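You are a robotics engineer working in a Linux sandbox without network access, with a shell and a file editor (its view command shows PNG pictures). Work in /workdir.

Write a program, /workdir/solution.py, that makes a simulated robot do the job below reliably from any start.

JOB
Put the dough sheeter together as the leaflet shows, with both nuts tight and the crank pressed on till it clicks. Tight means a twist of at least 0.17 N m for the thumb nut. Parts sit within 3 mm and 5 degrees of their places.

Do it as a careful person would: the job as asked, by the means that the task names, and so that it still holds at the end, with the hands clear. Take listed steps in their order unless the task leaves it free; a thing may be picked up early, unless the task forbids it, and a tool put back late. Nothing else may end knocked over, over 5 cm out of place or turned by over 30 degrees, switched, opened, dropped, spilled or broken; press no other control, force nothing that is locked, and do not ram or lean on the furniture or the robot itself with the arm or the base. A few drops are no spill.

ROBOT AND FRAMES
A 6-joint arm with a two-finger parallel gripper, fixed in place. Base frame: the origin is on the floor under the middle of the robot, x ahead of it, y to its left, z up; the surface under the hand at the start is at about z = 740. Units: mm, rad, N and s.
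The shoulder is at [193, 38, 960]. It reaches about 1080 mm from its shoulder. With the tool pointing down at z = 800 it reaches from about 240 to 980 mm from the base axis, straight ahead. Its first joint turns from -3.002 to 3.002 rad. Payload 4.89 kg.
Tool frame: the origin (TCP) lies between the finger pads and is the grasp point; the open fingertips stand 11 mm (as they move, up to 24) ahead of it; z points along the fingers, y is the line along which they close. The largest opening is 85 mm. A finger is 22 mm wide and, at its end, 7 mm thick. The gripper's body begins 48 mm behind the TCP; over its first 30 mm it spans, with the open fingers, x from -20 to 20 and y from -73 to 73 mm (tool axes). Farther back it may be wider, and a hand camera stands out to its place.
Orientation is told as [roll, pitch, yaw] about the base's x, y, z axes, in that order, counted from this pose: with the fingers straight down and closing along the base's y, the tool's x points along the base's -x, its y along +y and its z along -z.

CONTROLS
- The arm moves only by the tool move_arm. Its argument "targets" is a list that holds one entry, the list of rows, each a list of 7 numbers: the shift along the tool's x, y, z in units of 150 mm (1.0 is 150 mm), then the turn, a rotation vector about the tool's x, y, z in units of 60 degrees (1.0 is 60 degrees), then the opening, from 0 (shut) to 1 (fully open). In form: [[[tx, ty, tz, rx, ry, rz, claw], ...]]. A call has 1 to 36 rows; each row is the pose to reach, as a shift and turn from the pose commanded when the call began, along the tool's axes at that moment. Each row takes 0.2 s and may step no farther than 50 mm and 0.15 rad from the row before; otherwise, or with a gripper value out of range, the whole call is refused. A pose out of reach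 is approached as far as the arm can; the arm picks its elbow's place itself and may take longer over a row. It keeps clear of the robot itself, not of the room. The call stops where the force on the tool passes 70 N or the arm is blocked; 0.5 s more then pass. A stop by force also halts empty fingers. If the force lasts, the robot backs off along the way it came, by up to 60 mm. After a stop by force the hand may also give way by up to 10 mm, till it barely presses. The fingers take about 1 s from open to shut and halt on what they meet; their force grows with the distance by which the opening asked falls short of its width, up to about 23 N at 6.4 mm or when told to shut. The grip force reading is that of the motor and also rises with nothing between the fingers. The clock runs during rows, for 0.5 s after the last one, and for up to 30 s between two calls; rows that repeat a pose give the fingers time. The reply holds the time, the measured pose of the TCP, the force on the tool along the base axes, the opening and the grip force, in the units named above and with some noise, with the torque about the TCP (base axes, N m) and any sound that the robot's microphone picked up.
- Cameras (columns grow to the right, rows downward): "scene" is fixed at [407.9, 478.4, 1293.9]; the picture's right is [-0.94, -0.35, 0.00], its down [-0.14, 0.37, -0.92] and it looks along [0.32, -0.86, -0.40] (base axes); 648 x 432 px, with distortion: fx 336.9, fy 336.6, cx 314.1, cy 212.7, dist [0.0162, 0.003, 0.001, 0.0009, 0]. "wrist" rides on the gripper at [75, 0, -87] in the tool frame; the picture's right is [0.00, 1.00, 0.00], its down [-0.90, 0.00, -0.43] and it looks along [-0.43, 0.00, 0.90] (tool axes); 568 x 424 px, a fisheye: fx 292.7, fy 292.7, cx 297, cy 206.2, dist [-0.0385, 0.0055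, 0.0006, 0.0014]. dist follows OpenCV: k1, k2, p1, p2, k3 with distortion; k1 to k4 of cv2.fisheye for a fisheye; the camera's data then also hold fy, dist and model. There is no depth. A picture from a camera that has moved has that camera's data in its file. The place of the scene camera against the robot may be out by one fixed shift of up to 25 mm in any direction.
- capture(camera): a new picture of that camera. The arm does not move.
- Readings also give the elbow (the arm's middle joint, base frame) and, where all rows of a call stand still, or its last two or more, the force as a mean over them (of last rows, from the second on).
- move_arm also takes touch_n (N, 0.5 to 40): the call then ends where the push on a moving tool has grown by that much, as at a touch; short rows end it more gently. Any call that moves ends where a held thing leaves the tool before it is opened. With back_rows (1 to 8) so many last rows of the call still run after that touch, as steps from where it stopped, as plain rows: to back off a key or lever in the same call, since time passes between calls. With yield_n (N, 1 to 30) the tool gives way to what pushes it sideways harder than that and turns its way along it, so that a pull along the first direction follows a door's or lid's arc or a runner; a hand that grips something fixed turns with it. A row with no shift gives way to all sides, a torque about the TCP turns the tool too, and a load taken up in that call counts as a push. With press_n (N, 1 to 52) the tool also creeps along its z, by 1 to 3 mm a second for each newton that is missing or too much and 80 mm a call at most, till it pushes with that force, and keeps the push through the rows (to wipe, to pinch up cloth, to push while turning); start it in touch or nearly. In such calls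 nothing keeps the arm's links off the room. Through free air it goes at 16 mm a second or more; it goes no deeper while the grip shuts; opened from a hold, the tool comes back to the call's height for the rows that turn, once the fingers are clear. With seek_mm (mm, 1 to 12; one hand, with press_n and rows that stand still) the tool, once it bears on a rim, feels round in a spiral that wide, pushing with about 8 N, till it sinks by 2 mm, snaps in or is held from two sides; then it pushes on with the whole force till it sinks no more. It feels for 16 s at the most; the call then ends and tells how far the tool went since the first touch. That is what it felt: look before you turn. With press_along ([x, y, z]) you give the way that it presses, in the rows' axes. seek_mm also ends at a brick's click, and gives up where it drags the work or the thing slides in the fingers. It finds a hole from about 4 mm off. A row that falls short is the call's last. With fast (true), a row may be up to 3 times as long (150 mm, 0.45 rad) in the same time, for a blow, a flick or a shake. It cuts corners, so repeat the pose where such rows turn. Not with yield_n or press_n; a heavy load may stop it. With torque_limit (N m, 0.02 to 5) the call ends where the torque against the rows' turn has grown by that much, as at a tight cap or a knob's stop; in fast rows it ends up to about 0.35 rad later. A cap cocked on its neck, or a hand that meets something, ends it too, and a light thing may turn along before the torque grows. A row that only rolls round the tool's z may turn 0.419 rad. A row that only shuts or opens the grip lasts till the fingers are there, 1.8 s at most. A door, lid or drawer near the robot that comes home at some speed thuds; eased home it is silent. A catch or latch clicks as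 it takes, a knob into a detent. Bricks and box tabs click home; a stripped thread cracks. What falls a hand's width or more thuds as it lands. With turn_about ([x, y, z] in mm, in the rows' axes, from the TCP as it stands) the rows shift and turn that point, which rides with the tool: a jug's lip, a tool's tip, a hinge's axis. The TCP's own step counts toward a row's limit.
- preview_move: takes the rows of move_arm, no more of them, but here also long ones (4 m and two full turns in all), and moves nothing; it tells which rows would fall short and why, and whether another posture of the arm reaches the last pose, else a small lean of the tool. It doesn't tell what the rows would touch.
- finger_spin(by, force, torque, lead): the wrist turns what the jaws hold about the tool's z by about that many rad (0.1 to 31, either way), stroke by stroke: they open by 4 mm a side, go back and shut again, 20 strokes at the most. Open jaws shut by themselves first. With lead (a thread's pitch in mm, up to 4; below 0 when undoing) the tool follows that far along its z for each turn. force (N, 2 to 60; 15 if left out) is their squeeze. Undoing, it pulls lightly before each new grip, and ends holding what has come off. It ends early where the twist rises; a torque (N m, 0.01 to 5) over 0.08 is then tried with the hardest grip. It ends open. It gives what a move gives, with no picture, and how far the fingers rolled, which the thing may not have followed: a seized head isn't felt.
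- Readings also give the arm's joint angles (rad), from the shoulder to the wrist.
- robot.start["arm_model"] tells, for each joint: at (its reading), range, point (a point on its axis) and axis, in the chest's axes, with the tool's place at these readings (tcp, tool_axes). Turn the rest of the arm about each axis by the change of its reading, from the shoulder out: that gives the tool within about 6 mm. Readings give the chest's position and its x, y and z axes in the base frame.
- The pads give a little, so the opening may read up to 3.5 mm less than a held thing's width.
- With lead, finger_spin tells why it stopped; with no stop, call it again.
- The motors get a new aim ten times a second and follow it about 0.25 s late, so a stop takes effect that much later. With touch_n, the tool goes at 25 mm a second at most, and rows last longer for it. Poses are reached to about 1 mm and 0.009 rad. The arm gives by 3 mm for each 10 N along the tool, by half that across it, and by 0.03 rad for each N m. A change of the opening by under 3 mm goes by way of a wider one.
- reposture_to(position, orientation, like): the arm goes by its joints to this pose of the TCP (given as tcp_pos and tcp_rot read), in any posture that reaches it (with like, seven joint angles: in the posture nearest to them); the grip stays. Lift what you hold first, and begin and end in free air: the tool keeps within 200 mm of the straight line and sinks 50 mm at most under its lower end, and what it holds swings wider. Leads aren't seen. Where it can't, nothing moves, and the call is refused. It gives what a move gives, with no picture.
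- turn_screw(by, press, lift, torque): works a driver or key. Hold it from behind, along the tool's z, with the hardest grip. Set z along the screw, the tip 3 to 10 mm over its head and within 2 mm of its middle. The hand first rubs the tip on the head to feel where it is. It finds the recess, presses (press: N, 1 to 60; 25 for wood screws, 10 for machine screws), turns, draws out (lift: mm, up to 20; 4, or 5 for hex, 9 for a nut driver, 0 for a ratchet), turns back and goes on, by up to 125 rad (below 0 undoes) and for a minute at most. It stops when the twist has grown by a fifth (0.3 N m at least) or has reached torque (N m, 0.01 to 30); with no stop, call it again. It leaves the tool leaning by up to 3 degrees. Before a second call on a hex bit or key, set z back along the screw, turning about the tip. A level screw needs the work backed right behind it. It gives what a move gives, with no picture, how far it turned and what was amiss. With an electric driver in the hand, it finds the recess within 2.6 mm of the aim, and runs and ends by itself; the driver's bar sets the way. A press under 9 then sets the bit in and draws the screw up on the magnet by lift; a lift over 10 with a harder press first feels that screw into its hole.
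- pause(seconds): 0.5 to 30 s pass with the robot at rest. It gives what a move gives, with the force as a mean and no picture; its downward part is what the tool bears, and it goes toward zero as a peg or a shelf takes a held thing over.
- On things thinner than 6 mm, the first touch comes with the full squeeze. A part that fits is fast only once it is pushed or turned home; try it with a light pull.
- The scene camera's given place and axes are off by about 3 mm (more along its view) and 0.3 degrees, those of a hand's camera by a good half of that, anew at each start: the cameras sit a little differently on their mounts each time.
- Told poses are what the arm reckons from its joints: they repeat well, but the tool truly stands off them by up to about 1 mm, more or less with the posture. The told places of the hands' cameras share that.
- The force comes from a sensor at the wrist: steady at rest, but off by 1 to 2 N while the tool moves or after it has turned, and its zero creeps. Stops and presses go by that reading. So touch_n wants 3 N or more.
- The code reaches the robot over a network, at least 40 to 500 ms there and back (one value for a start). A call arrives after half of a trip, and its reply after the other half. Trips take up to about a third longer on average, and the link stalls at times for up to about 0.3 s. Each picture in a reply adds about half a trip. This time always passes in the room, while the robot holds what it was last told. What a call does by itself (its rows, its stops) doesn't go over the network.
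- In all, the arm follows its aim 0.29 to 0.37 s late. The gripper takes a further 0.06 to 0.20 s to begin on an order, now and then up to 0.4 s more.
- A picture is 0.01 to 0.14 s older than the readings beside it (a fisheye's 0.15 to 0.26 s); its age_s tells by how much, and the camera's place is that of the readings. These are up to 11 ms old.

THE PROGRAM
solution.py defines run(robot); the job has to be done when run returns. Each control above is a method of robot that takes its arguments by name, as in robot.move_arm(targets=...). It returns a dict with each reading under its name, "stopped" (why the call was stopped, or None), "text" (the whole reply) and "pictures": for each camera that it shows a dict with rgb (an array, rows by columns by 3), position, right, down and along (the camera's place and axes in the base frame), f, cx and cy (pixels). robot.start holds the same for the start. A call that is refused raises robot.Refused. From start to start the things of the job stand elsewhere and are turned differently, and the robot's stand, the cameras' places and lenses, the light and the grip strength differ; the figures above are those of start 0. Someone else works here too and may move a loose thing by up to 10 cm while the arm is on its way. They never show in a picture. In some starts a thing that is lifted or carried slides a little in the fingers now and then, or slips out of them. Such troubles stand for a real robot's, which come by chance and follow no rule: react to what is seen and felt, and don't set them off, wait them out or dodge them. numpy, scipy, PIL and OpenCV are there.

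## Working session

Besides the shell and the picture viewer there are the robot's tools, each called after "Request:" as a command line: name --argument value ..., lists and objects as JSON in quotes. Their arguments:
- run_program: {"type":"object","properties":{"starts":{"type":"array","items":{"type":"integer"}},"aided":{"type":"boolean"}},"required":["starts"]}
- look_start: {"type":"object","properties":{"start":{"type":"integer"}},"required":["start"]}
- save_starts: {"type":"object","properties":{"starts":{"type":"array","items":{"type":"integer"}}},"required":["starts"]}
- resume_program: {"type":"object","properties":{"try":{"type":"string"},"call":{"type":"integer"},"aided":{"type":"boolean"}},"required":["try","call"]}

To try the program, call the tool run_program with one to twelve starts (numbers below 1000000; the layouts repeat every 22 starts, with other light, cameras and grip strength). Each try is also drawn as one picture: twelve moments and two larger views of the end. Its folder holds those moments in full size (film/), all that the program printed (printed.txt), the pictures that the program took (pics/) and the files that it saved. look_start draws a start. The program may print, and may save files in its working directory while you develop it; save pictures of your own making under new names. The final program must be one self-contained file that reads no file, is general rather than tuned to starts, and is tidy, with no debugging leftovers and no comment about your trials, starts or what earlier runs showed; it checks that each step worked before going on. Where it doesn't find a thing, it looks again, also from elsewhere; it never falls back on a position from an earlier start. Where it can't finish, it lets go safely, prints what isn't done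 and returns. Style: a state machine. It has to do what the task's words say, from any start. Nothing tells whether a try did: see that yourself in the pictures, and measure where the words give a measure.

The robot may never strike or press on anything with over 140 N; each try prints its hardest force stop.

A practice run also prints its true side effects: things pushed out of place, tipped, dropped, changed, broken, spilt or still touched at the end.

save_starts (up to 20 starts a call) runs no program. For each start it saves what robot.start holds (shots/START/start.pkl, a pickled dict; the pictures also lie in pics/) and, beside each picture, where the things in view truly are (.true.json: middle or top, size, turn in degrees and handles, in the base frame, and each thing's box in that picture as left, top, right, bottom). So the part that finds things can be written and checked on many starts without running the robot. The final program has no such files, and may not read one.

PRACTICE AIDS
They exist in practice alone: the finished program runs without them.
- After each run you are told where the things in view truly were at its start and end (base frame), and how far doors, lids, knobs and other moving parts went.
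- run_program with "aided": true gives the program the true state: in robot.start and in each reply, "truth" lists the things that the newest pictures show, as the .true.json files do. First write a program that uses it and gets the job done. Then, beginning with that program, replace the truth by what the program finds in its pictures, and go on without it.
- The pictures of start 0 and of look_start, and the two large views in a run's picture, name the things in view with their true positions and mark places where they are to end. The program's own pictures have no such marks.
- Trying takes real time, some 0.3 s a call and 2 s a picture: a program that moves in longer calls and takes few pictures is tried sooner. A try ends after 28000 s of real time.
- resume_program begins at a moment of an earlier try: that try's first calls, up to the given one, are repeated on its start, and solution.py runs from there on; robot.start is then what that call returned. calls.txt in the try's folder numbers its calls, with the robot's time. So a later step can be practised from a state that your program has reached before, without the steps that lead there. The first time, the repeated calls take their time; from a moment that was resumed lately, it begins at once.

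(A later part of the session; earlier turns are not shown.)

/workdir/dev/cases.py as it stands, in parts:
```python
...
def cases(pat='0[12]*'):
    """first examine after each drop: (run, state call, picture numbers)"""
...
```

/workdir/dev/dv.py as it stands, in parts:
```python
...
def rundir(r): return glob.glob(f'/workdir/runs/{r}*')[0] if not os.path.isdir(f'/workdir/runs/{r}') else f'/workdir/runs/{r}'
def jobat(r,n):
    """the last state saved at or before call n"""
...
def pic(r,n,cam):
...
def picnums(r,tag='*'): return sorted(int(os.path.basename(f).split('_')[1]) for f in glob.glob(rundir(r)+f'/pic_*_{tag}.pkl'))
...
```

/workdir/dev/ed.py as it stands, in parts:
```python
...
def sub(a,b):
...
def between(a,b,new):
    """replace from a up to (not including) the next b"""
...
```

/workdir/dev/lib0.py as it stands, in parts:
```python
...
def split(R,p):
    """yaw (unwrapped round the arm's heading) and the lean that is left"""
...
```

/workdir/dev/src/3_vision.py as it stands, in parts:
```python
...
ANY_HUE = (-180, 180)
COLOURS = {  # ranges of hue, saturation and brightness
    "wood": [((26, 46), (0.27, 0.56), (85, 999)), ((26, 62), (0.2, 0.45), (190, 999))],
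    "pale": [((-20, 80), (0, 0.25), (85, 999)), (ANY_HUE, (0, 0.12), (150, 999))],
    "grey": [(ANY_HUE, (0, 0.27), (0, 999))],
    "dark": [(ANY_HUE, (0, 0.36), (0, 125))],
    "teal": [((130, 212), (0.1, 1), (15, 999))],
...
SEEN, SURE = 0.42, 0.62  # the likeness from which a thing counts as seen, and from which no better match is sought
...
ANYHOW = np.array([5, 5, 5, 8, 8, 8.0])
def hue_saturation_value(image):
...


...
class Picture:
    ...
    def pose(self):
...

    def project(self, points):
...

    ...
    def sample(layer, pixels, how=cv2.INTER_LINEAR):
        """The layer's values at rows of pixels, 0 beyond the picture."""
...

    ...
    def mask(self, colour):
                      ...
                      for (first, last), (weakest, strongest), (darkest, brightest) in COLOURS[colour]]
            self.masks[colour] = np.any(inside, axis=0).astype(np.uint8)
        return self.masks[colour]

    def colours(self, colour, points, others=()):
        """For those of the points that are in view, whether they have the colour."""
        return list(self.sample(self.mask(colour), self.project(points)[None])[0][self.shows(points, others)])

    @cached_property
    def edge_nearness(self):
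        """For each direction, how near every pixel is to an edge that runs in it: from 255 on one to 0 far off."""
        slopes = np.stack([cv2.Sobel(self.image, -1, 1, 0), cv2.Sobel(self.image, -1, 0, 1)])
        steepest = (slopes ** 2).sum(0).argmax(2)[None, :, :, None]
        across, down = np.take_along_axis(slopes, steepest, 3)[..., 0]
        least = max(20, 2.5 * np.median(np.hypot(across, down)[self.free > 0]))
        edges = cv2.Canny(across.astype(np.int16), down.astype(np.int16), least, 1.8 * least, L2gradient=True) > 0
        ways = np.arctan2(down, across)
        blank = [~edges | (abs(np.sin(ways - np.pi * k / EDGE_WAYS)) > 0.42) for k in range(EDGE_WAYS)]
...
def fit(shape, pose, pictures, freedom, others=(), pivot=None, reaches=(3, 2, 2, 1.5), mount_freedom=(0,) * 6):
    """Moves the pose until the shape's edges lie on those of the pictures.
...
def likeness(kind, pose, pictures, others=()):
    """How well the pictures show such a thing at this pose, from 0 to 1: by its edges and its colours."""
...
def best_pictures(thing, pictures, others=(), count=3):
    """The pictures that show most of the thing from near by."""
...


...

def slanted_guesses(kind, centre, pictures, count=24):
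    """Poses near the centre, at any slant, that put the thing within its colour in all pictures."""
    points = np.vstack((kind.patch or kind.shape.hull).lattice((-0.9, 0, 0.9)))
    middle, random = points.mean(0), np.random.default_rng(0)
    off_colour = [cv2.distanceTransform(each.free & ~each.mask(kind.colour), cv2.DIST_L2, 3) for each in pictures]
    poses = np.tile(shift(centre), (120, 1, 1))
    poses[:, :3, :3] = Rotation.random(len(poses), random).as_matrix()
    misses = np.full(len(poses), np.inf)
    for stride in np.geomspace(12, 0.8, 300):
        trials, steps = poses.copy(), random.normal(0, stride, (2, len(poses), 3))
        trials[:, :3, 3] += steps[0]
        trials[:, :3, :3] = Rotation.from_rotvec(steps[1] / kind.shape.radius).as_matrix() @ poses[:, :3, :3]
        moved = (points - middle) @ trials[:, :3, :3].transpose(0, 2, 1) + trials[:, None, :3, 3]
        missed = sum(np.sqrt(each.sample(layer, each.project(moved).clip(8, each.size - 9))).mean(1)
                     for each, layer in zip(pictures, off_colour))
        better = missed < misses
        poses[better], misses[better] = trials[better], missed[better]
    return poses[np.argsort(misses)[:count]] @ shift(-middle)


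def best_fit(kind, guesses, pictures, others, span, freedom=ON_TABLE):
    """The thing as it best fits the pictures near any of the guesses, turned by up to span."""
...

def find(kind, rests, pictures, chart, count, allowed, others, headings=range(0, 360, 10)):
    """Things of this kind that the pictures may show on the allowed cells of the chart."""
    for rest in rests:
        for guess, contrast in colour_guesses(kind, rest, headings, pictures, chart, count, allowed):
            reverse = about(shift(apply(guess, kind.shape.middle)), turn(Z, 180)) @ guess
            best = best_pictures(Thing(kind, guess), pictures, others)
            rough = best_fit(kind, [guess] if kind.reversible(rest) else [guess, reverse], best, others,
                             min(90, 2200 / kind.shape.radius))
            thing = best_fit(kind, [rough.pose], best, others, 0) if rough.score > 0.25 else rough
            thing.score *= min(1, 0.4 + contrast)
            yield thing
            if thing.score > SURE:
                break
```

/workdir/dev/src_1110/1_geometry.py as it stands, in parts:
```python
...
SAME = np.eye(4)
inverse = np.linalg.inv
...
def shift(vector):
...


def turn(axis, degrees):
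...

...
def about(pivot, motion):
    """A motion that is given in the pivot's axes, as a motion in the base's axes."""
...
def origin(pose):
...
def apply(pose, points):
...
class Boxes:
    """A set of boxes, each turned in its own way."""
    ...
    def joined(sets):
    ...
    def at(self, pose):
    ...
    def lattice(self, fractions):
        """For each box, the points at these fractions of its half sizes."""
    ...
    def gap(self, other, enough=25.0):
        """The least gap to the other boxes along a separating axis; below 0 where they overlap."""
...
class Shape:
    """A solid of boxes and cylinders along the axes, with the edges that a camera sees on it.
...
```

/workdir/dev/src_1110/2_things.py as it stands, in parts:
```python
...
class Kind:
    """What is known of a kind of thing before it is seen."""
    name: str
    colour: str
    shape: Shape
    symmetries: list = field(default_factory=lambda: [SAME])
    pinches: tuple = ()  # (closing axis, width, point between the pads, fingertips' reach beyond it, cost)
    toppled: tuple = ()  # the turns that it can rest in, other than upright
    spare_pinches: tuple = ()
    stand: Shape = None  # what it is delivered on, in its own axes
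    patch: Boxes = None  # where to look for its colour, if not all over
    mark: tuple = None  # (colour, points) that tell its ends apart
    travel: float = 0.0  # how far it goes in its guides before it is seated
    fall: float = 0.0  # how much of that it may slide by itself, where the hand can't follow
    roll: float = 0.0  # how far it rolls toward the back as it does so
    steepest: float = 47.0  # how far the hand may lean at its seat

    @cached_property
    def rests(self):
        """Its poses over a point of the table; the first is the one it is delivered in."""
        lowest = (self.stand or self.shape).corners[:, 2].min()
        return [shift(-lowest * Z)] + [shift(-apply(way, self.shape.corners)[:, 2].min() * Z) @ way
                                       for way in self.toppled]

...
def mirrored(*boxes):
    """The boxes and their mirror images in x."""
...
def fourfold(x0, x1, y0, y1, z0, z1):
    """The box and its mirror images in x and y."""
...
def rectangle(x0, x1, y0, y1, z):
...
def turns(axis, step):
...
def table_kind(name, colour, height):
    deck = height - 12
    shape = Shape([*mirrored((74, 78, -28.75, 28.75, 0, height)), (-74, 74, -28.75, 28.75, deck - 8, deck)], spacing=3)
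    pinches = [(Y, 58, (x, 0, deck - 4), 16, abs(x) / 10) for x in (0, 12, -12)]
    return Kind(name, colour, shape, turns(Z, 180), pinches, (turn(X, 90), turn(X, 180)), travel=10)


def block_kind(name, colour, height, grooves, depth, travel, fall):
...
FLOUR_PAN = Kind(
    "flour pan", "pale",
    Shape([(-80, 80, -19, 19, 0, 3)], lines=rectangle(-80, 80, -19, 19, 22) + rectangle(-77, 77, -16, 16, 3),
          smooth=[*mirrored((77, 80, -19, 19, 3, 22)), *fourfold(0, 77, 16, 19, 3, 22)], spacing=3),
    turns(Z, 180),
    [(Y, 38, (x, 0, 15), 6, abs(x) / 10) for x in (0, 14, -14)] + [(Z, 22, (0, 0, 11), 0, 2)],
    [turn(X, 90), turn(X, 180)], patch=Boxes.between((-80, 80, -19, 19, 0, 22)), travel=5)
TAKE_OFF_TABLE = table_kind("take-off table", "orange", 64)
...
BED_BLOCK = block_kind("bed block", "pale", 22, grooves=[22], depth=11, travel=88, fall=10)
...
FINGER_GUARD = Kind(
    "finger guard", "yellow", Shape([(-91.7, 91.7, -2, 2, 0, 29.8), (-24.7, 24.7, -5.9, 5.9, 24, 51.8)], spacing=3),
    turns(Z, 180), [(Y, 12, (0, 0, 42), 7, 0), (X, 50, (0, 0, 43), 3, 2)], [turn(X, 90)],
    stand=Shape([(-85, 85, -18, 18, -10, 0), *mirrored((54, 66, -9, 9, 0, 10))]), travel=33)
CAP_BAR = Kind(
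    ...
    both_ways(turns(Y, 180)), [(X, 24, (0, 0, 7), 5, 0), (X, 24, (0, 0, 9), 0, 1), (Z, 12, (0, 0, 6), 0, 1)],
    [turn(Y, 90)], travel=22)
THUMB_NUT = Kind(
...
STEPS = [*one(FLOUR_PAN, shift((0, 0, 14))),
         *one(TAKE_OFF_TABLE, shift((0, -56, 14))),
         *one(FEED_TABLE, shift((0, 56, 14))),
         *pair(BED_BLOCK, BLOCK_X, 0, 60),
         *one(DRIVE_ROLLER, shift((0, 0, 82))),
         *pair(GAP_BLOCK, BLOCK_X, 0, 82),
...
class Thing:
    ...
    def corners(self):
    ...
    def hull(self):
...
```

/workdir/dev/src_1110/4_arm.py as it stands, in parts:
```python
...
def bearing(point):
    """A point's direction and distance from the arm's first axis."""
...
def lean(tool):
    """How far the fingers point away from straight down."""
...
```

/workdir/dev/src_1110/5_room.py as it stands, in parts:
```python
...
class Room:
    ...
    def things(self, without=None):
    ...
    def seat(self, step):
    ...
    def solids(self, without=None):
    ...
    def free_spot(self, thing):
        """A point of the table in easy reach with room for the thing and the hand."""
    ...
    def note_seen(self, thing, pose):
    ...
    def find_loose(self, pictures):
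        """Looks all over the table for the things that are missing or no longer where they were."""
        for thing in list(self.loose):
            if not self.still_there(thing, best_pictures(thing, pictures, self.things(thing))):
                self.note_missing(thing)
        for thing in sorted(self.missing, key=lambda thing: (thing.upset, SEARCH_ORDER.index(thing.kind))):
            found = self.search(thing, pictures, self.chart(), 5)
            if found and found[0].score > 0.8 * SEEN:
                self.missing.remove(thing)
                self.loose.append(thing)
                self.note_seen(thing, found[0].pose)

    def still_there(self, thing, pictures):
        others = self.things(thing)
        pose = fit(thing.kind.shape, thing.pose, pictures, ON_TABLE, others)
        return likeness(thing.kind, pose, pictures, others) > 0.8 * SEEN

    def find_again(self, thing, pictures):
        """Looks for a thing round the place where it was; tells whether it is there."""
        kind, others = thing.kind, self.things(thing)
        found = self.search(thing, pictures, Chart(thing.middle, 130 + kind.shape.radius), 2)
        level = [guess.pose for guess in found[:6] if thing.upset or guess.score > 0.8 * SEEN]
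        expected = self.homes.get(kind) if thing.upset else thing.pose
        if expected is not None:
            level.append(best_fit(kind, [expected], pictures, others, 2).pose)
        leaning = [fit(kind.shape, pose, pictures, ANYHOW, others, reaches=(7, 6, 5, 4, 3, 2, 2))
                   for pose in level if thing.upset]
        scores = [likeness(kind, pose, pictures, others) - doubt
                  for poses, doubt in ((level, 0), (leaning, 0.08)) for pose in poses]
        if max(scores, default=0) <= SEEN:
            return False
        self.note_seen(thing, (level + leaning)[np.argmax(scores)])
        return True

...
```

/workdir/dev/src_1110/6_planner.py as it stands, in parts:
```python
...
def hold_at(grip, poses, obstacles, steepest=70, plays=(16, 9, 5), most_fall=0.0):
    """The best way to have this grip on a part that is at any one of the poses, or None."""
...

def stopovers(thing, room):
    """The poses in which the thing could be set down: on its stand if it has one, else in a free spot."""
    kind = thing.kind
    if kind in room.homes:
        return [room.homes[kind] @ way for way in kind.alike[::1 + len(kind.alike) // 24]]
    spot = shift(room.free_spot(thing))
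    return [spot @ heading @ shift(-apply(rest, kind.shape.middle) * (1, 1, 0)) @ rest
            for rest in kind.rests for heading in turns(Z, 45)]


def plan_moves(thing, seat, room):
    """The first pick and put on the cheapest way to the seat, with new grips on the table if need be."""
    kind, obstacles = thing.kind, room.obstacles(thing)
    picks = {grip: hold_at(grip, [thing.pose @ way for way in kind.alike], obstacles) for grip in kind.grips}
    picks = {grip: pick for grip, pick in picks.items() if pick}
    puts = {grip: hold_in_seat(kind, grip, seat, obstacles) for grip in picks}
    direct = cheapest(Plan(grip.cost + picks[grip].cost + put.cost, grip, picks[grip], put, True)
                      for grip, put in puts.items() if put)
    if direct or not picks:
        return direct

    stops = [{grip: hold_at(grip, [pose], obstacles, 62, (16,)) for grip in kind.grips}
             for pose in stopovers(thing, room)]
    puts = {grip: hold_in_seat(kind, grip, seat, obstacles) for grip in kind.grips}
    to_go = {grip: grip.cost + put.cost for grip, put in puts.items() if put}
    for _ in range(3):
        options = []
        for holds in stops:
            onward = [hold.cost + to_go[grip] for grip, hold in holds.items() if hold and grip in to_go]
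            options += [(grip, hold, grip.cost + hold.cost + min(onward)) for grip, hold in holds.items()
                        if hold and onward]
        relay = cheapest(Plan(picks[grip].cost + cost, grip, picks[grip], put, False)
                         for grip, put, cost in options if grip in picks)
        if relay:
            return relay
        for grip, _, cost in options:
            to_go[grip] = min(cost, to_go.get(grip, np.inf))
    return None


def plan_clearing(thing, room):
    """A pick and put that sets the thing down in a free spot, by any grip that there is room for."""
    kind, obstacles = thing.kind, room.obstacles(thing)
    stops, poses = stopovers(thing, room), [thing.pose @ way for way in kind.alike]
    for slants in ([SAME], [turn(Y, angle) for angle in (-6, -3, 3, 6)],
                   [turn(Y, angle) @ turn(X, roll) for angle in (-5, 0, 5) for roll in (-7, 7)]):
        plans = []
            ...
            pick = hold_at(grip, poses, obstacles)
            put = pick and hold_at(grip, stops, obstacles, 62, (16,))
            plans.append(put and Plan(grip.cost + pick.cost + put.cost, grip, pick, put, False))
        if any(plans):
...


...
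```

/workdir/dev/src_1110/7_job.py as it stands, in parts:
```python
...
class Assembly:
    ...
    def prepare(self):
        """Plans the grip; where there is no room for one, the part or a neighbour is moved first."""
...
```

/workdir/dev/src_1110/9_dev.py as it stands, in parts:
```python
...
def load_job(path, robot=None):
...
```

View /workdir/v/m.png

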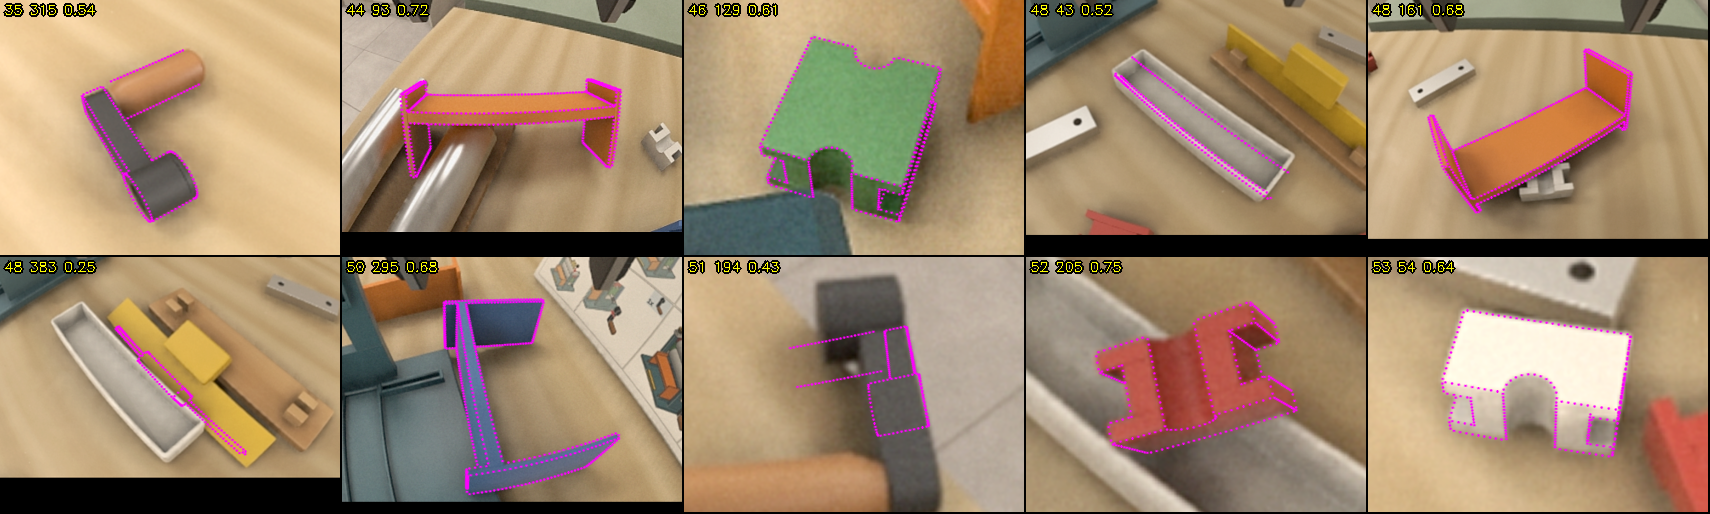

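```bash
cd /workdir/dev; export OMP_NUM_THREADS=1 OPENBLAS_NUM_THREADS=1; cat > t32.py <<'E'
from cases import *
old=FLOUR_PAN.shape
mk=lambda L:Shape([(-80, 80, -19, 19, 0, 3)], lines=L, smooth=[*mirrored((77, 80, -19, 19, 3, 22)), *fourfold(0, 77, 16, 19, 3, 22)], spacing=3)
A,B,C=rectangle(-80, 80, -19, 19, 22),rectangle(-77, 77, -16, 16, 3),rectangle(-77, 77, -16, 16, 22)
shapes=[old,mk(A+B+C),mk(A+C)]
def test(j,ps,pose,tag):
    oth=j.room.things(j.part); out=[]
    for sh in shapes:
        FLOUR_PAN.shape=sh
        for w in (SAME,about(shift((0,0,11)),turn(X,180))):
            q=pose@w if pose[2,2]>0 else pose@about(shift((0,0,11)),turn(X,180))@w
            t=best_fit(FLOUR_PAN,[q],ps,oth,2); out.append('%.2f'%t.score+('(%4.1f)'%((inverse(q)@t.pose)[1,3]) if w is SAME else ' |'))
    print(tag,*out)
for r,n,ns in cases():
    j=load_job(rundir(r)+'/state_%03d_examine.pkl'%n)
    if j.part.kind is FLOUR_PAN:
        j=jobat(r,ns[-1]); ps=[pic(r,k,j.arm.camera) for k in ns]; test(j,ps,j.part.pose,r)
for d in sorted(glob.glob('/workdir/runs/01[89]*'))+sorted(glob.glob('/workdir/runs/021*')):
    r=os.path.basename(d)
    for tag in ('locate','reach'):
        for n in picnums(r,tag)[:1]:
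            j=jobat(r,n)
            if j.part.kind is FLOUR_PAN: test(j,[pic(r,n,j.arm.camera)],j.part.pose,r+tag[:3])
r='021_start49'; j=jobat(r,88); p=pic(r,88,j.arm.camera); px=p.project(apply(j.part.pose,np.vstack(BED_BLOCK.shape.hull.lattice((-.6,0,.6))[:1]))); print(np.array(hue_saturation_value(p.sample(p.image,px[None])))[:,0].T[::3])
E
python t32.py
```

```text
021_start44 0.65(-0.0) 0.72 | 0.67( 0.1) 0.72 | 0.71( 0.1) 0.72 |
021_start48 0.03(13.0) 0.03 | 0.03(13.2) 0.03 | 0.03(12.9) 0.03 |
021_start50 0.03(-0.7) 0.03 | 0.03(-0.6) 0.03 | 0.03(11.6) 0.03 |
018_start33loc 0.64( 0.1) 0.77 | 0.70( 0.1) 0.77 | 0.78( 0.1) 0.77 |
018_start33rea 0.68(-0.2) 0.76 | 0.69(-0.2) 0.76 | 0.73(-0.2) 0.76 |
018_start34loc 0.53( 0.0) 0.57 | 0.63( 0.3) 0.57 | 0.68( 0.3) 0.57 |
018_start34rea 0.61( 0.4) 0.74 | 0.59( 0.4) 0.74 | 0.66( 0.4) 0.74 |
018_start35loc 0.67(-0.1) 0.70 | 0.68( 0.1) 0.70 | 0.66( 0.1) 0.70 |
018_start35rea 0.68(-0.5) 0.75 | 0.69(-0.6) 0.75 | 0.73(-0.6) 0.75 |
018_start36loc 0.47(-0.0) 0.56 | 0.58( 0.2) 0.56 | 0.65( 0.2) 0.56 |
018_start36rea 0.60( 0.1) 0.77 | 0.62( 0.1) 0.77 | 0.71( 0.1) 0.77 |
018_start37loc 0.45(-0.1) 0.59 | 0.60( 0.3) 0.59 | 0.71( 0.3) 0.59 |
018_start37rea 0.59(-0.0) 0.76 | 0.65( 0.0) 0.76 | 0.76(-0.0) 0.76 |
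018_start38loc 0.68(-0.1) 0.72 | 0.72( 0.2) 0.72 | 0.76( 0.2) 0.72 |
018_start38rea 0.61( 0.4) 0.75 | 0.63( 0.4) 0.75 | 0.72( 0.4) 0.75 |
018_start39loc 0.56(-0.0) 0.64 | 0.64( 0.3) 0.64 | 0.69( 0.3) 0.64 |
018_start39rea 0.62(-0.2) 0.75 | 0.63(-0.2) 0.75 | 0.67(-0.3) 0.75 |
018_start40loc 0.62(-0.0) 0.78 | 0.67(-0.0) 0.78 | 0.78(-0.0) 0.78 |
018_start40rea 0.73(-0.3) 0.76 | 0.72(-0.3) 0.76 | 0.72(-0.3) 0.76 |
018_start41loc 0.51(-0.0) 0.56 | 0.58( 0.3) 0.56 | 0.64( 0.3) 0.56 |
018_start41rea 0.63( 0.2) 0.76 | 0.61( 0.2) 0.76 | 0.67( 0.2) 0.76 |
018_start42loc 0.61(-0.0) 0.78 | 0.65( 0.0) 0.78 | 0.77( 0.1) 0.78 |
018_start42rea 0.69( 0.3) 0.77 | 0.66( 0.4) 0.77 | 0.70( 0.3) 0.77 |
018_start43loc 0.43(-0.0) 0.59 | 0.60( 0.2) 0.59 | 0.72( 0.2) 0.59 |
018_start43rea 0.56(-0.4) 0.77 | 0.63(-0.4) 0.77 | 0.74(-0.4) 0.77 |
019_start45loc 0.47( 0.0) 0.57 | 0.57( 0.3) 0.57 | 0.65( 0.3) 0.57 |
019_start45rea 0.67( 0.3) 0.77 | 0.66( 0.3) 0.77 | 0.71( 0.2) 0.77 |
019_start54loc 0.50( 0.0) 0.57 | 0.58( 0.1) 0.57 | 0.65( 0.1) 0.57 |
019_start54rea 0.71(-0.1) 0.76 | 0.73(-0.1) 0.76 | 0.76(-0.1) 0.76 |
019_start55loc 0.51(-0.0) 0.69 | 0.65( 0.2) 0.69 | 0.78( 0.2) 0.69 |
019_start55rea 0.56(-0.1) 0.76 | 0.64(-0.1) 0.76 | 0.76(-0.1) 0.76 |
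021_start44loc 0.59( 0.1) 0.64 | 0.60( 0.0) 0.64 | 0.64( 0.0) 0.64 |
021_start44rea 0.66(-0.2) 0.76 | 0.62(-0.2) 0.76 | 0.65(-0.2) 0.76 |
021_start48loc 0.46( 0.0) 0.57 | 0.59( 0.3) 0.57 | 0.67( 0.3) 0.57 |
021_start48rea 0.60( 0.3) 0.77 | 0.63( 0.3) 0.77 | 0.74( 0.3) 0.77 |
021_start50loc 0.47( 0.0) 0.58 | 0.60( 0.2) 0.58 | 0.69( 0.2) 0.58 |
021_start50rea 0.66( 0.0) 0.76 | 0.66( 0.0) 0.76 | 0.71(-0.0) 0.76 |
[[ 34.52   0.23 147.02]
 [ 34.24   0.23  91.73]
 [ 36.15   0.24 149.27]
 [ 34.71   0.28 122.1 ]
 [ 37.81   0.25  78.71]
 [ 34.14   0.29 123.55]
 [ 34.98   0.29 115.85]
 [ 37.85   0.27  66.83]
 [ 35.15   0.28 114.75]]
```

```bash
cd /workdir/dev; export OMP_NUM_THREADS=1 OPENBLAS_NUM_THREADS=1; cat > t33.py <<'E'
from cases import *
COLOURS['p2']=COLOURS['pale']+[((25,45),(0,0.3),(60,150))]
rows=[]
for d in sorted(glob.glob('/workdir/runs/01[89]*'))+sorted(glob.glob('/workdir/runs/021*')):
    r=os.path.basename(d)
    for n in picnums(r,'reach'):
        j=jobat(r,n); k=j.part.kind
        if k.colour!='pale': continue
        p=pic(r,n,j.arm.camera); patch=k.patch or k.shape.hull; s=patch.halves.prod(1); inner=apply(j.part.pose,np.vstack(patch.lattice((-.6,0,.6))[s>s.max()/8]))
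        w=(p.mask('wood')&p.free)>0
        rows.append((np.mean(p.colours('pale',inner)),np.mean(p.colours('p2',inner)),p.mask('pale')[w].mean(),p.mask('p2')[w].mean(),r,n,k.name))
rows.sort()
for x in rows[:12]: print('%.2f %.2f %.3f %.3f'%x[:4],*x[4:])
print(len(rows),np.percentile([x[3]-x[2] for x in rows],[50,90,99,100]))
E
python t33.py; cat stats.py; python stats.py 021
```

```text
0.00 0.00 0.000 0.023 021_start51 36 bed block
0.00 0.00 0.000 0.005 018_start43 100 bed block
0.00 0.00 0.002 0.007 018_start42 90 bed block
0.15 0.96 0.013 0.032 021_start49 88 bed block
0.15 1.00 0.056 0.071 021_start49 96 bed block
0.19 1.00 0.044 0.063 021_start49 92 bed block
0.19 1.00 0.055 0.071 021_start49 100 bed block
0.41 0.63 0.001 0.009 018_start43 89 bed block
0.67 0.67 0.063 0.065 018_start43 172 plain roller
0.74 0.96 0.007 0.014 021_start52 158 plain roller
0.78 0.85 0.001 0.011 021_start52 173 plain roller
0.78 0.96 0.000 0.008 019_start55 151 plain roller
172 [0.   0.01 0.02 0.02]
import re,glob,sys,numpy as np,collections
G=collections.defaultdict(list); L=collections.defaultdict(list)
for a in sys.argv[1:]:
  for f in glob.glob(f'/workdir/runs/{a}*/log.txt'):
    for l in open(f):
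        m=re.match(r"\s+guides (?:left |right )?([a-z -]+) (None|\(.*)",l)
        if m: G[m[1]].append([float(x) for x in re.findall(r'-?\d+\.\d+',m[2])] or [99]*6+[0])
        m=re.match(r"\s+likeness (reach) ([a-z -]+) (\d.*)",l)
        if m: L[m[2]].append(float(m[3]))
for k,v in G.items():
    v=np.array(v); d=np.linalg.norm(v[:,:3],axis=1); a=np.linalg.norm(v[:,3:6],axis=1)
    print(k.ljust(15),len(v),'med',np.median(v[:,:3],0).round(1),'worst d',np.sort(d)[-3:].round(1),'a',np.sort(a)[-2:].round(1),'like',np.sort(v[:,6])[:3],'reach',np.sort(L[k])[:3])
bed block       11 med [ 0.1 -0.1 -0.1] worst d [0.5 0.6 1.1] a [0.3 0.6] like [0.67 0.68 0.68] reach [0.   0.15 0.19]
drive roller    5 med [-0.1 -0.6 -0.2] worst d [0.7 0.8 1. ] a [0.3 0.5] like [0.57 0.61 0.64] reach [0.65 0.65 0.66]
finger guard    4 med [-0.  -0.3  0.1] worst d [0.5 0.6 1.1] a [0.2 0.2] like [0.76 0.77 0.77] reach [0.5  0.76 0.76]
cap bar         5 med [0.2 0.  0.1] worst d [0.5 0.5 0.9] a [0.2 0.2] like [0.71 0.73 0.74] reach [0.68 0.68 0.69]
crank           2 med [ 0.1 -0.1 -0.2] worst d [0.3 0.3] a [0.4 0.6] like [0.44 0.45] reach [0.63 0.64 0.7 ]
flour pan       1 med [ 0.4 -0.1  0.1] worst d [0.4] a [0.4] like [0.73] reach [0.6  0.62 0.66]
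feed table      2 med [0.2 0.  0.2] worst d [0.4 0.5] a [0.3 0.4] like [0.77 0.78] reach [0.68 0.73 0.78]
thumb nut       2 med [ 0.  -0.2  0.1] worst d [0.2 0.3] a [0.  0.1] like [0.59 0.65] reach [0.65 0.66 0.67]
gap block       2 med [-0.   0.1 -0.2] worst d [0.6 0.6] a [0.2 0.2] like [0.63 0.65] reach [0.42 0.48 0.5 ]
plain roller    1 med [-0.   0.2  1.9] worst d [1.9] a [0.2] like [0.86] reach [0.74 0.81]
```

```bash
cd /workdir/dev; export OMP_NUM_THREADS=1 OPENBLAS_NUM_THREADS=1; cat > e1.py <<'E'
from ed import *
sub('''    "pale": [((-20, 80), (0, 0.25), (85, 999)), (ANY_HUE, (0, 0.12), (150, 999))],''',
'''    "pale": [((-20, 80), (0, 0.25), (85, 999)), (ANY_HUE, (0, 0.12), (150, 999)), ((25, 45), (0, 0.3), (60, 150))],''')
sub("rectangle(-77, 77, -16, 16, 3),","rectangle(-77, 77, -16, 16, 22),")
sub('''def slanted_guesses(kind, centre, pictures, count=24):
    """Poses near the centre, at any slant, that put the thing within its colour in all pictures."""''',
'''def slanted_guesses(kind, centre, pictures, ground, count=24):
    """Poses near the centre and over the ground, at any slant, that put the thing within its colour in all pictures."""''')
sub("        better = missed < misses\n","        missed += np.maximum(ground - moved[..., 2].min(1), 0)\n        better = missed < misses\n")
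sub('''def find(kind, rests''','''def slanted_fits(leads, pictures, others, ground):
    """Poses at any slant in which a thing may lie, near those in which it has been seen roughly."""
    kind = leads[0].kind
    guesses = [*(lead.pose for lead in leads), *slanted_guesses(kind, leads[0].middle, pictures, ground)]
    poses = [fit(kind.shape, guess, pictures, ANYHOW, others, reaches=(9, 7, 6, 5, 4, 3, 2, 2)) for guess in guesses]
    return [pose for pose in poses if apply(pose, kind.shape.fixed_edges[:, :3])[:, 2].min() > ground - 4]


def find(kind, rests''')
between('''        leaning = [fit(kind.shape''','''        if max(scores, default=0)''','''        leaning = slanted_fits([*found[:6], thing], pictures, others, self.height) if thing.upset else []
        scores = [likeness(kind, pose, pictures, others) + 0.06 * (pose[2, 2] > 0.99) - doubt
                  for poses, doubt in ((level, 0.03), (leaning, 0.09)) for pose in poses]
''')
sub('''            if found and found[0].score > 0.8 * SEEN:
                self.missing.remove(thing)
                self.loose.append(thing)
                self.note_seen(thing, found[0].pose)
''','''            if found and found[0].score > 0.8 * SEEN:
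                self.note_seen(thing, found[0].pose)
            elif not (thing.upset and any(self.follow_up(thing, lead, pictures) for lead in found[:2])):
                continue
            self.missing.remove(thing)
            self.loose.append(thing)

    def follow_up(self, thing, lead, pictures):
        """Tells whether a fallen thing lies at a place where it was seen only roughly."""
        thing.pose = lead.pose
        return self.find_again(thing, best_pictures(thing, pictures, self.things(thing)))
''')
# tipping and spare pinches
sub('''    spare_pinches: tuple = ()
''','''    spare_pinches: tuple = ()
    tipping: tuple = ()  # turns from which it drops upright, if the fingers can't lay it down so
''')
between('''        return [shift(-lowest * Z)] + [''','''    @cached_property
    def alike''','''        return [shift(-lowest * Z), *map(self.grounded, self.toppled)]

    def grounded(self, way):
        return shift(-apply(way, self.shape.corners)[:, 2].min() * Z) @ way

''')
sub('''    return Kind(name, colour, shape, turns(Z, 180), pinches, (turn(X, 90), turn(X, 180)), travel=10)''',
'''    by_a_leg = [(X, 4, (x, y, 18), 4, 3) for x in (76, -76) for y in (14, -14)]
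    return Kind(name, colour, shape, turns(Z, 180), pinches, (turn(X, 90), turn(X, 180)), by_a_leg, travel=10)''')
sub('''    [turn(X, 90), turn(X, 180)], patch=Boxes.between((-80, 80, -19, 19, 0, 22)), travel=5)''',
'''    [turn(X, 90), turn(X, 180)], tipping=[turn(X, 50), turn(X, -50)],
    patch=Boxes.between((-80, 80, -19, 19, 0, 22)), travel=5)''')
sub('''    [turn(Y, 90)], travel=22)''','''    [turn(Y, 90)], tipping=[turn(Y, 50), turn(Y, -50)], travel=22)''')
sub('''    turns(Z, 180), [(Y, 12, (0, 0, 42), 7, 0), (X, 50, (0, 0, 43), 3, 2)], [turn(X, 90)],
''','''    turns(Z, 180),
    [(Y, 12, (0, 0, 42), 7, 0), (X, 50, (0, 0, 43), 3, 2), *((X, 50, (0, y, 42), 0, 3) for y in (4, -4))], [turn(X, 90)],
''')
between('''def stopovers(thing, room):''','''def plan_moves''','''def stopovers(thing, room, rests=None):
    """The poses in which the thing could be set down: on its stand if it has one, else in a free spot."""
    kind = thing.kind
    if kind in room.homes:
        return [room.homes[kind] @ way for way in kind.alike[::1 + len(kind.alike) // 24]]
    spot = shift(room.free_spot(thing))
    return [spot @ heading @ shift(-apply(rest, kind.shape.middle) * (1, 1, 0)) @ rest
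            for rest in rests or kind.rests for heading in turns(Z, 45)]


''')
sub('''    stops, poses = stopovers(thing, room), [thing.pose @ way for way in kind.alike]
''','''    stops = stopovers(thing, room, kind.tipping and [kind.grounded(way) for way in (SAME, *kind.tipping)])
    poses = [thing.pose @ way for way in kind.alike]
''')
sub("put = pick and hold_at(grip, stops, obstacles, 62, (16,))","put = pick and hold_at(grip, stops, obstacles, 62)")
E
python e1.py; cat ed.py; cat > t34.py <<'E'
"""every kind in every toppled rest: does the planner get it seated?"""
from dv import *
rng=np.random.default_rng(int(sys.argv[1]))
for r in sys.argv[2:]:
    f=sorted(glob.glob(rundir(r)+'/state_*_choose.pkl'))[0]; j=load_job(f); room=j.room; done=set()
    for step in STEPS:
        j.step=step; t=min([t for t in room.loose if t.kind is step.kind],key=lambda t:bearing(t.middle)[1]); k=t.kind; home=t.middle
        if k not in done and any(w in k.name for w in os.environ.get('K','').split(',')):
          done.add(k)
          for rest in k.rests[1:]:
            if k is FINGER_GUARD: rest=k.grounded(turn(X,80.8))
            res=[]
            for trial in range(3):
                for _ in range(300):
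                    c=home+(origin(room.seat(step))-home)*rng.uniform(0,1)+rng.normal(0,40,3)
                    q=shift((*c[:2],room.height))@turn(Z,rng.uniform(0,360))@shift(-apply(rest,k.shape.middle)*(1,1,0))@rest
                    if k.shape.hull.at(q).gap(Boxes.joined(room.solids(t)))>3 and cv2.pointPolygonTest(room.corners.astype(np.float32),tuple(c[:2]),True)>20: break
                t.pose=q; t.upset=True; t0=time.time(); seq=''; keep={x:x.pose for x in room.loose}
                for n in range(7):
                    j.part=t
                    try: j.prepare()
                    except Trouble: seq+='FAIL'; break
                    p=j.plan; j.part.pose=p.put.part; seq+=('%d:%.0f>%.0f '%(p.grip.width,lean(p.pick.tool),lean(p.put.tool)) if j.part is t else 'clear ')
                    if p.final: break
                    if .6<p.put.part[2,2]<.7:
                        w=min(k.tipping,key=lambda w:-(p.put.part@inverse(w))[2,2]); q=p.put.part@inverse(w); q[2,3]=room.height; j.part.pose=q; seq+='tip '
                else: seq+='LOOP'
                for x,q in keep.items(): x.pose=q
                res.append(seq+'(%.0fs)'%(time.time()-t0))
            print(r,k.name,rest[2,:3].round(0),' | '.join(res),flush=True)
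        room.loose.remove(t); t.pose=room.seat(step); room.fitted[step]=t
E
(timeout 550 python t34.py 1 019_start54 > /tmp/a.txt 2>&1 &  timeout 550 python cases.py > /tmp/b.txt 2>&1; wait); cat /tmp/a.txt; cut -c1-200 /tmp/b.txt
```

```text
import glob
def _file(a):
    fs=[f for f in glob.glob('/workdir/dev/src/*.py') if a in open(f).read()]
    assert len(fs)==1 and open(fs[0]).read().count(a)==1,('not unique/missing',a[:80],fs); return fs[0]
def sub(a,b):
    f=_file(a); s=open(f).read(); open(f,'w').write(s.replace(a,b))
def between(a,b,new):
    """replace from a up to (not including) the next b"""
    f=_file(a); s=open(f).read(); i=s.index(a); j=s.index(b,i+len(a)) if b else len(s); open(f,'w').write(s[:i]+new+s[j:])
019_start54 flour pan [0. 1. 0.] 22:0>40 tip 38:0>0 (1s) | clear 22:0>40 tip 38:0>0 (2s) | 22:0>40 tip 38:0>0 (1s)
019_start54 flour pan [ 0.  0. -1.] clear clear clear clear clear clear clear LOOP(7s) | clear clear FAIL(4s) | clear clear FAIL(4s)
019_start54 take-off table [0. 1. 0.] 4:30>60 58:0>0 (3s) | 4:30>60 58:0>0 (4s) | 4:30>60 58:0>0 (4s)
019_start54 take-off table [ 0.  0. -1.] 4:30>60 4:30>60 58:0>0 (8s) | 4:30>60 4:30>60 58:0>0 (8s) | 4:0>0 4:60>30 4:30>60 58:0>0 (11s)
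019_start54 feed table [0. 1. 0.] 4:30>60 58:0>0 (5s) | 4:30>60 58:0>0 (4s) | 4:30>60 58:0>0 (4s)
019_start54 feed table [ 0.  0. -1.] 4:60>30 4:30>60 58:0>0 (8s) | 4:45>45 4:45>45 58:0>0 (5s) | 4:45>45 4:45>45 58:0>0 (5s)
019_start54 bed block [-1.  0.  0.] 42:0>0 42:45>45 24:0>0 (10s) | 22:15>15 42:45>45 24:0>0 (10s) | 42:30>60 24:0>0 (5s)
019_start54 bed block [0. 1. 0.] 24:30>60 24:0>0 (5s) | 24:30>60 24:0>0 (5s) | 24:30>60 24:0>0 (5s)
019_start54 bed block [ 0.  0. -1.] 42:15>15 24:0>0 24:0>0 24:0>0 24:0>0 24:0>0 24:0>0 LOOP(33s) | 24:0>0 24:0>0 24:0>0 24:0>0 24:0>0 24:0>0 24:0>0 LOOP(34s) | 42:15>15 24:0>0 24:0>0 24:0>0 24:0>0 24:0>0 24:0>0 LOOP(32s)
019_start54 drive roller [0. 0. 1.] FAIL(5s) | clear FAIL(14s) | FAIL(6s)
019_start54 gap block [-1.  0.  0.] 42:30>60 24:0>0 (4s) | 42:30>60 24:0>0 (4s) | 43:30>30 42:30>60 24:0>0 (7s)
019_start54 gap block [0. 1. 0.] 24:60>30 24:0>0 (3s) | 24:45>45 24:0>0 (4s) | 24:45>45 24:0>0 (4s)
019_start54 plain roller [0. 0. 1.] 40:5>0 (0s) | 40:0>0 (0s) | FAIL(14s)
019_start54 finger guard [0. 1. 0.] clear clear FAIL(7s) | clear clear FAIL(6s) | clear FAIL(5s)
019_start54 top block [-1.  0.  0.] 42:0>0 42:30>60 24:0>0 (8s) | 42:0>0 42:30>60 24:0>0 (9s) | 21:0>0 42:45>45 24:0>0 (8s)
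019_start54 top block [0. 1. 0.] 24:45>45 24:0>0 (5s) | 24:60>30 24:0>0 (5s) | 24:0>0 24:60>30 24:0>0 (9s)
019_start54 top block [ 0.  0. -1.] 24:0>0 24:0>0 24:0>0 24:0>0 24:0>0 24:0>0 24:0>0 LOOP(29s) | 24:0>0 24:0>0 24:0>0 24:0>0 24:0>0 24:0>0 24:0>0 LOOP(29s) | 24:0>0 24:0>0 24:0>0 24:0>0 24:0>0 24:0>0 24:0>0 LOOP(29s)
019_start54 cap bar [-1.  0.  0.] 12:7>33 tip 24:0>0 (3s) | 12:0>40 tip 24:0>0 (2s) | 12:0>40 tip 24:0>0 (2s)
019_start54 thumb nut [ 0.  0. -1.] 23:0>0 23:0>0 23:0>0 23:0>0 23:0>0 23:0>0 23:0>0 LOOP(20s) | 23:0>0 23:0>0 23:0>0 23:0>0 23:0>0 23:0>0 23:0>0 LOOP(19s) | 23:0>0 23:0>0 23:0>0 23:0>0 23:0>0 23:0>0 23:0>0 LOOP(19s)
019_start54 thumb nut [0. 1. 0.] 23:45>45 23:0>0 (2s) | 23:45>45 23:0>0 (2s) | 23:45>45 23:0>0 (2s)
019_start54 crank [0. 1. 0.] FAIL(0s) | 22:0>0 22:30>60 26:45>45 (2s) | 22:30>60 26:45>45 (1s)
019_start54 crank [ 0. -1.  0.] FAIL(0s) | FAIL(0s) | 22:0>0 22:30>60 26:45>45 (2s)
018_start35 105 3 bed block True 0.74 up [0. 0. 1.] low 0.0 11s
018_start35 261 3 thumb nut True 0.71 up [0. 0. 1.] low 0.0 8s
018_start35 315 3 crank True 0.54 up [-0.01  1.   -0.03] low -0.8 6s
018_start38 164 1 gap block True 0.72 up [0. 0. 1.] low 0.0 3s
018_start38 230 3 top block True 0.74 up [0. 0. 1.] low -0.0 12s
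018_start38 244 3 top block True 0.74 up [0. 0. 1.] low -0.0 12s
018_start38 364 2 crank True 0.53 up [ 0.18 -0.8   0.58] low 12.1 2s
019_start45 209 3 top block True 0.68 up [-1.  0.  0.] low 10.0 11s
019_start45 313 3 crank True 0.66 up [0. 0. 1.] low 0.0 7s
021_start44 48 3 flour pan True 0.71 up [-0.   -0.03  1.  ] low -1.9 6s
021_start44 93 3 take-off table True 0.72 up [0.06 0.62 0.78] low 0.3 10s
021_start44 252 3 feed table True 0.66 up [0. 0. 1.] low 0.0 8s
021_start44 282 3 finger guard True 0.71 up [0. 0. 1.] low 10.0 9s
021_start44 311 3 cap bar True 0.62 up [0. 0. 1.] low -0.0 5s
021_start44 340 3 thumb nut True 0.71 up [0. 0. 1.] low 0.0 7s
021_start46 58 3 bed block True 0.75 up [0. 0. 1.] low 0.0 9s
021_start46 88 3 drive roller True 0.83 up [0. 0. 1.] low 13.9 12s
021_start46 129 3 gap block True 0.62 up [-1.   -0.01  0.  ] low -0.4 9s
021_start47 43 3 bed block True 0.72 up [0. 0. 1.] low 0.0 15s
021_start47 113 3 finger guard True 0.70 up [0. 0. 1.] low 10.0 9s
021_start47 186 3 cap bar True 0.64 up [0. 0. 1.] low 0.0 7s
021_start47 226 1 crank True 0.69 up [0. 0. 1.] low 0.0 3s
021_start48 43 3 flour pan True 0.72 up [0. 0. 1.] low 0.0 10s
021_start48 161 3 take-off table True 0.69 up [-0.   -0.24 -0.97] low 0.4 8s
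021_start48 354 3 feed table True 0.67 up [0. 0. 1.] low 0.0 8s
021_start48 383 3 finger guard True 0.68 up [ 0.01 -0.91  0.41] low -2.1 8s
021_start48 560 3 cap bar True 0.68 up [0. 0. 1.] low 0.0 4s
021_start48 589 3 thumb nut True 0.70 up [0. 0. 1.] low 0.0 6s
021_start49 69 3 bed block True 0.60 up [-1.  0.  0.] low 0.0 10s
021_start50 43 3 flour pan True 0.73 up [0. 0. 1.] low 0.0 10s
021_start50 205 3 take-off table True 0.65 up [0. 1. 0.] low 0.0 9s
021_start50 295 3 feed table False 0.20 up [0. 1. 0.] low -0.0 12s
021_start50 517 3 finger guard True 0.64 up [0. 0. 1.] low 10.0 7s
021_start50 546 3 cap bar True 0.60 up [-1.  0.  0.] low 0.0 7s
021_start50 614 3 cap bar True 0.64 up [-1.  0.  0.] low 0.0 5s
021_start51 47 3 bed block True 0.67 up [0. 0. 1.] low 0.0 12s
021_start51 106 3 finger guard True 0.65 up [0. 0. 1.] low 10.0 7s
021_start51 135 3 cap bar True 0.65 up [0. 0. 1.] low 0.0 6s
021_start51 194 1 crank False 0.20 up [ 0. -1.  0.] low 0.0 3s
021_start52 63 3 bed block True 0.71 up [0. 0. 1.] low 0.0 14s
021_start52 93 3 drive roller True 0.78 up [0. 0. 1.] low 13.9 12s
021_start52 122 3 gap block True 0.70 up [0. 0. 1.] low 0.0 8s
021_start52 165 3 plain roller True 0.79 up [0. 0. 1.] low 0.0 8s
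021_start52 205 3 top block True 0.75 up [-0.34 -0.4  -0.85] low 7.5 14s
021_start53 54 3 bed block True 0.64 up [-1.  0.  0.] low 0.0 18s
021_start53 68 3 bed block True 0.63 up [-1.  0.  0.] low 0.0 18s
021_start53 138 3 finger guard True 0.65 up [ 0.12 -0.98 -0.15] low 0.3 10s
021_start53 228 3 cap bar True 0.73 up [ 0.08 -0.    1.  ] low -1.7 7s
021_start53 242 3 cap bar True 0.67 up [0. 0. 1.] low -0.0 7s
021_start53 294 3 crank True 0.69 up [0. 0. 1.] low 0.0 7s
```

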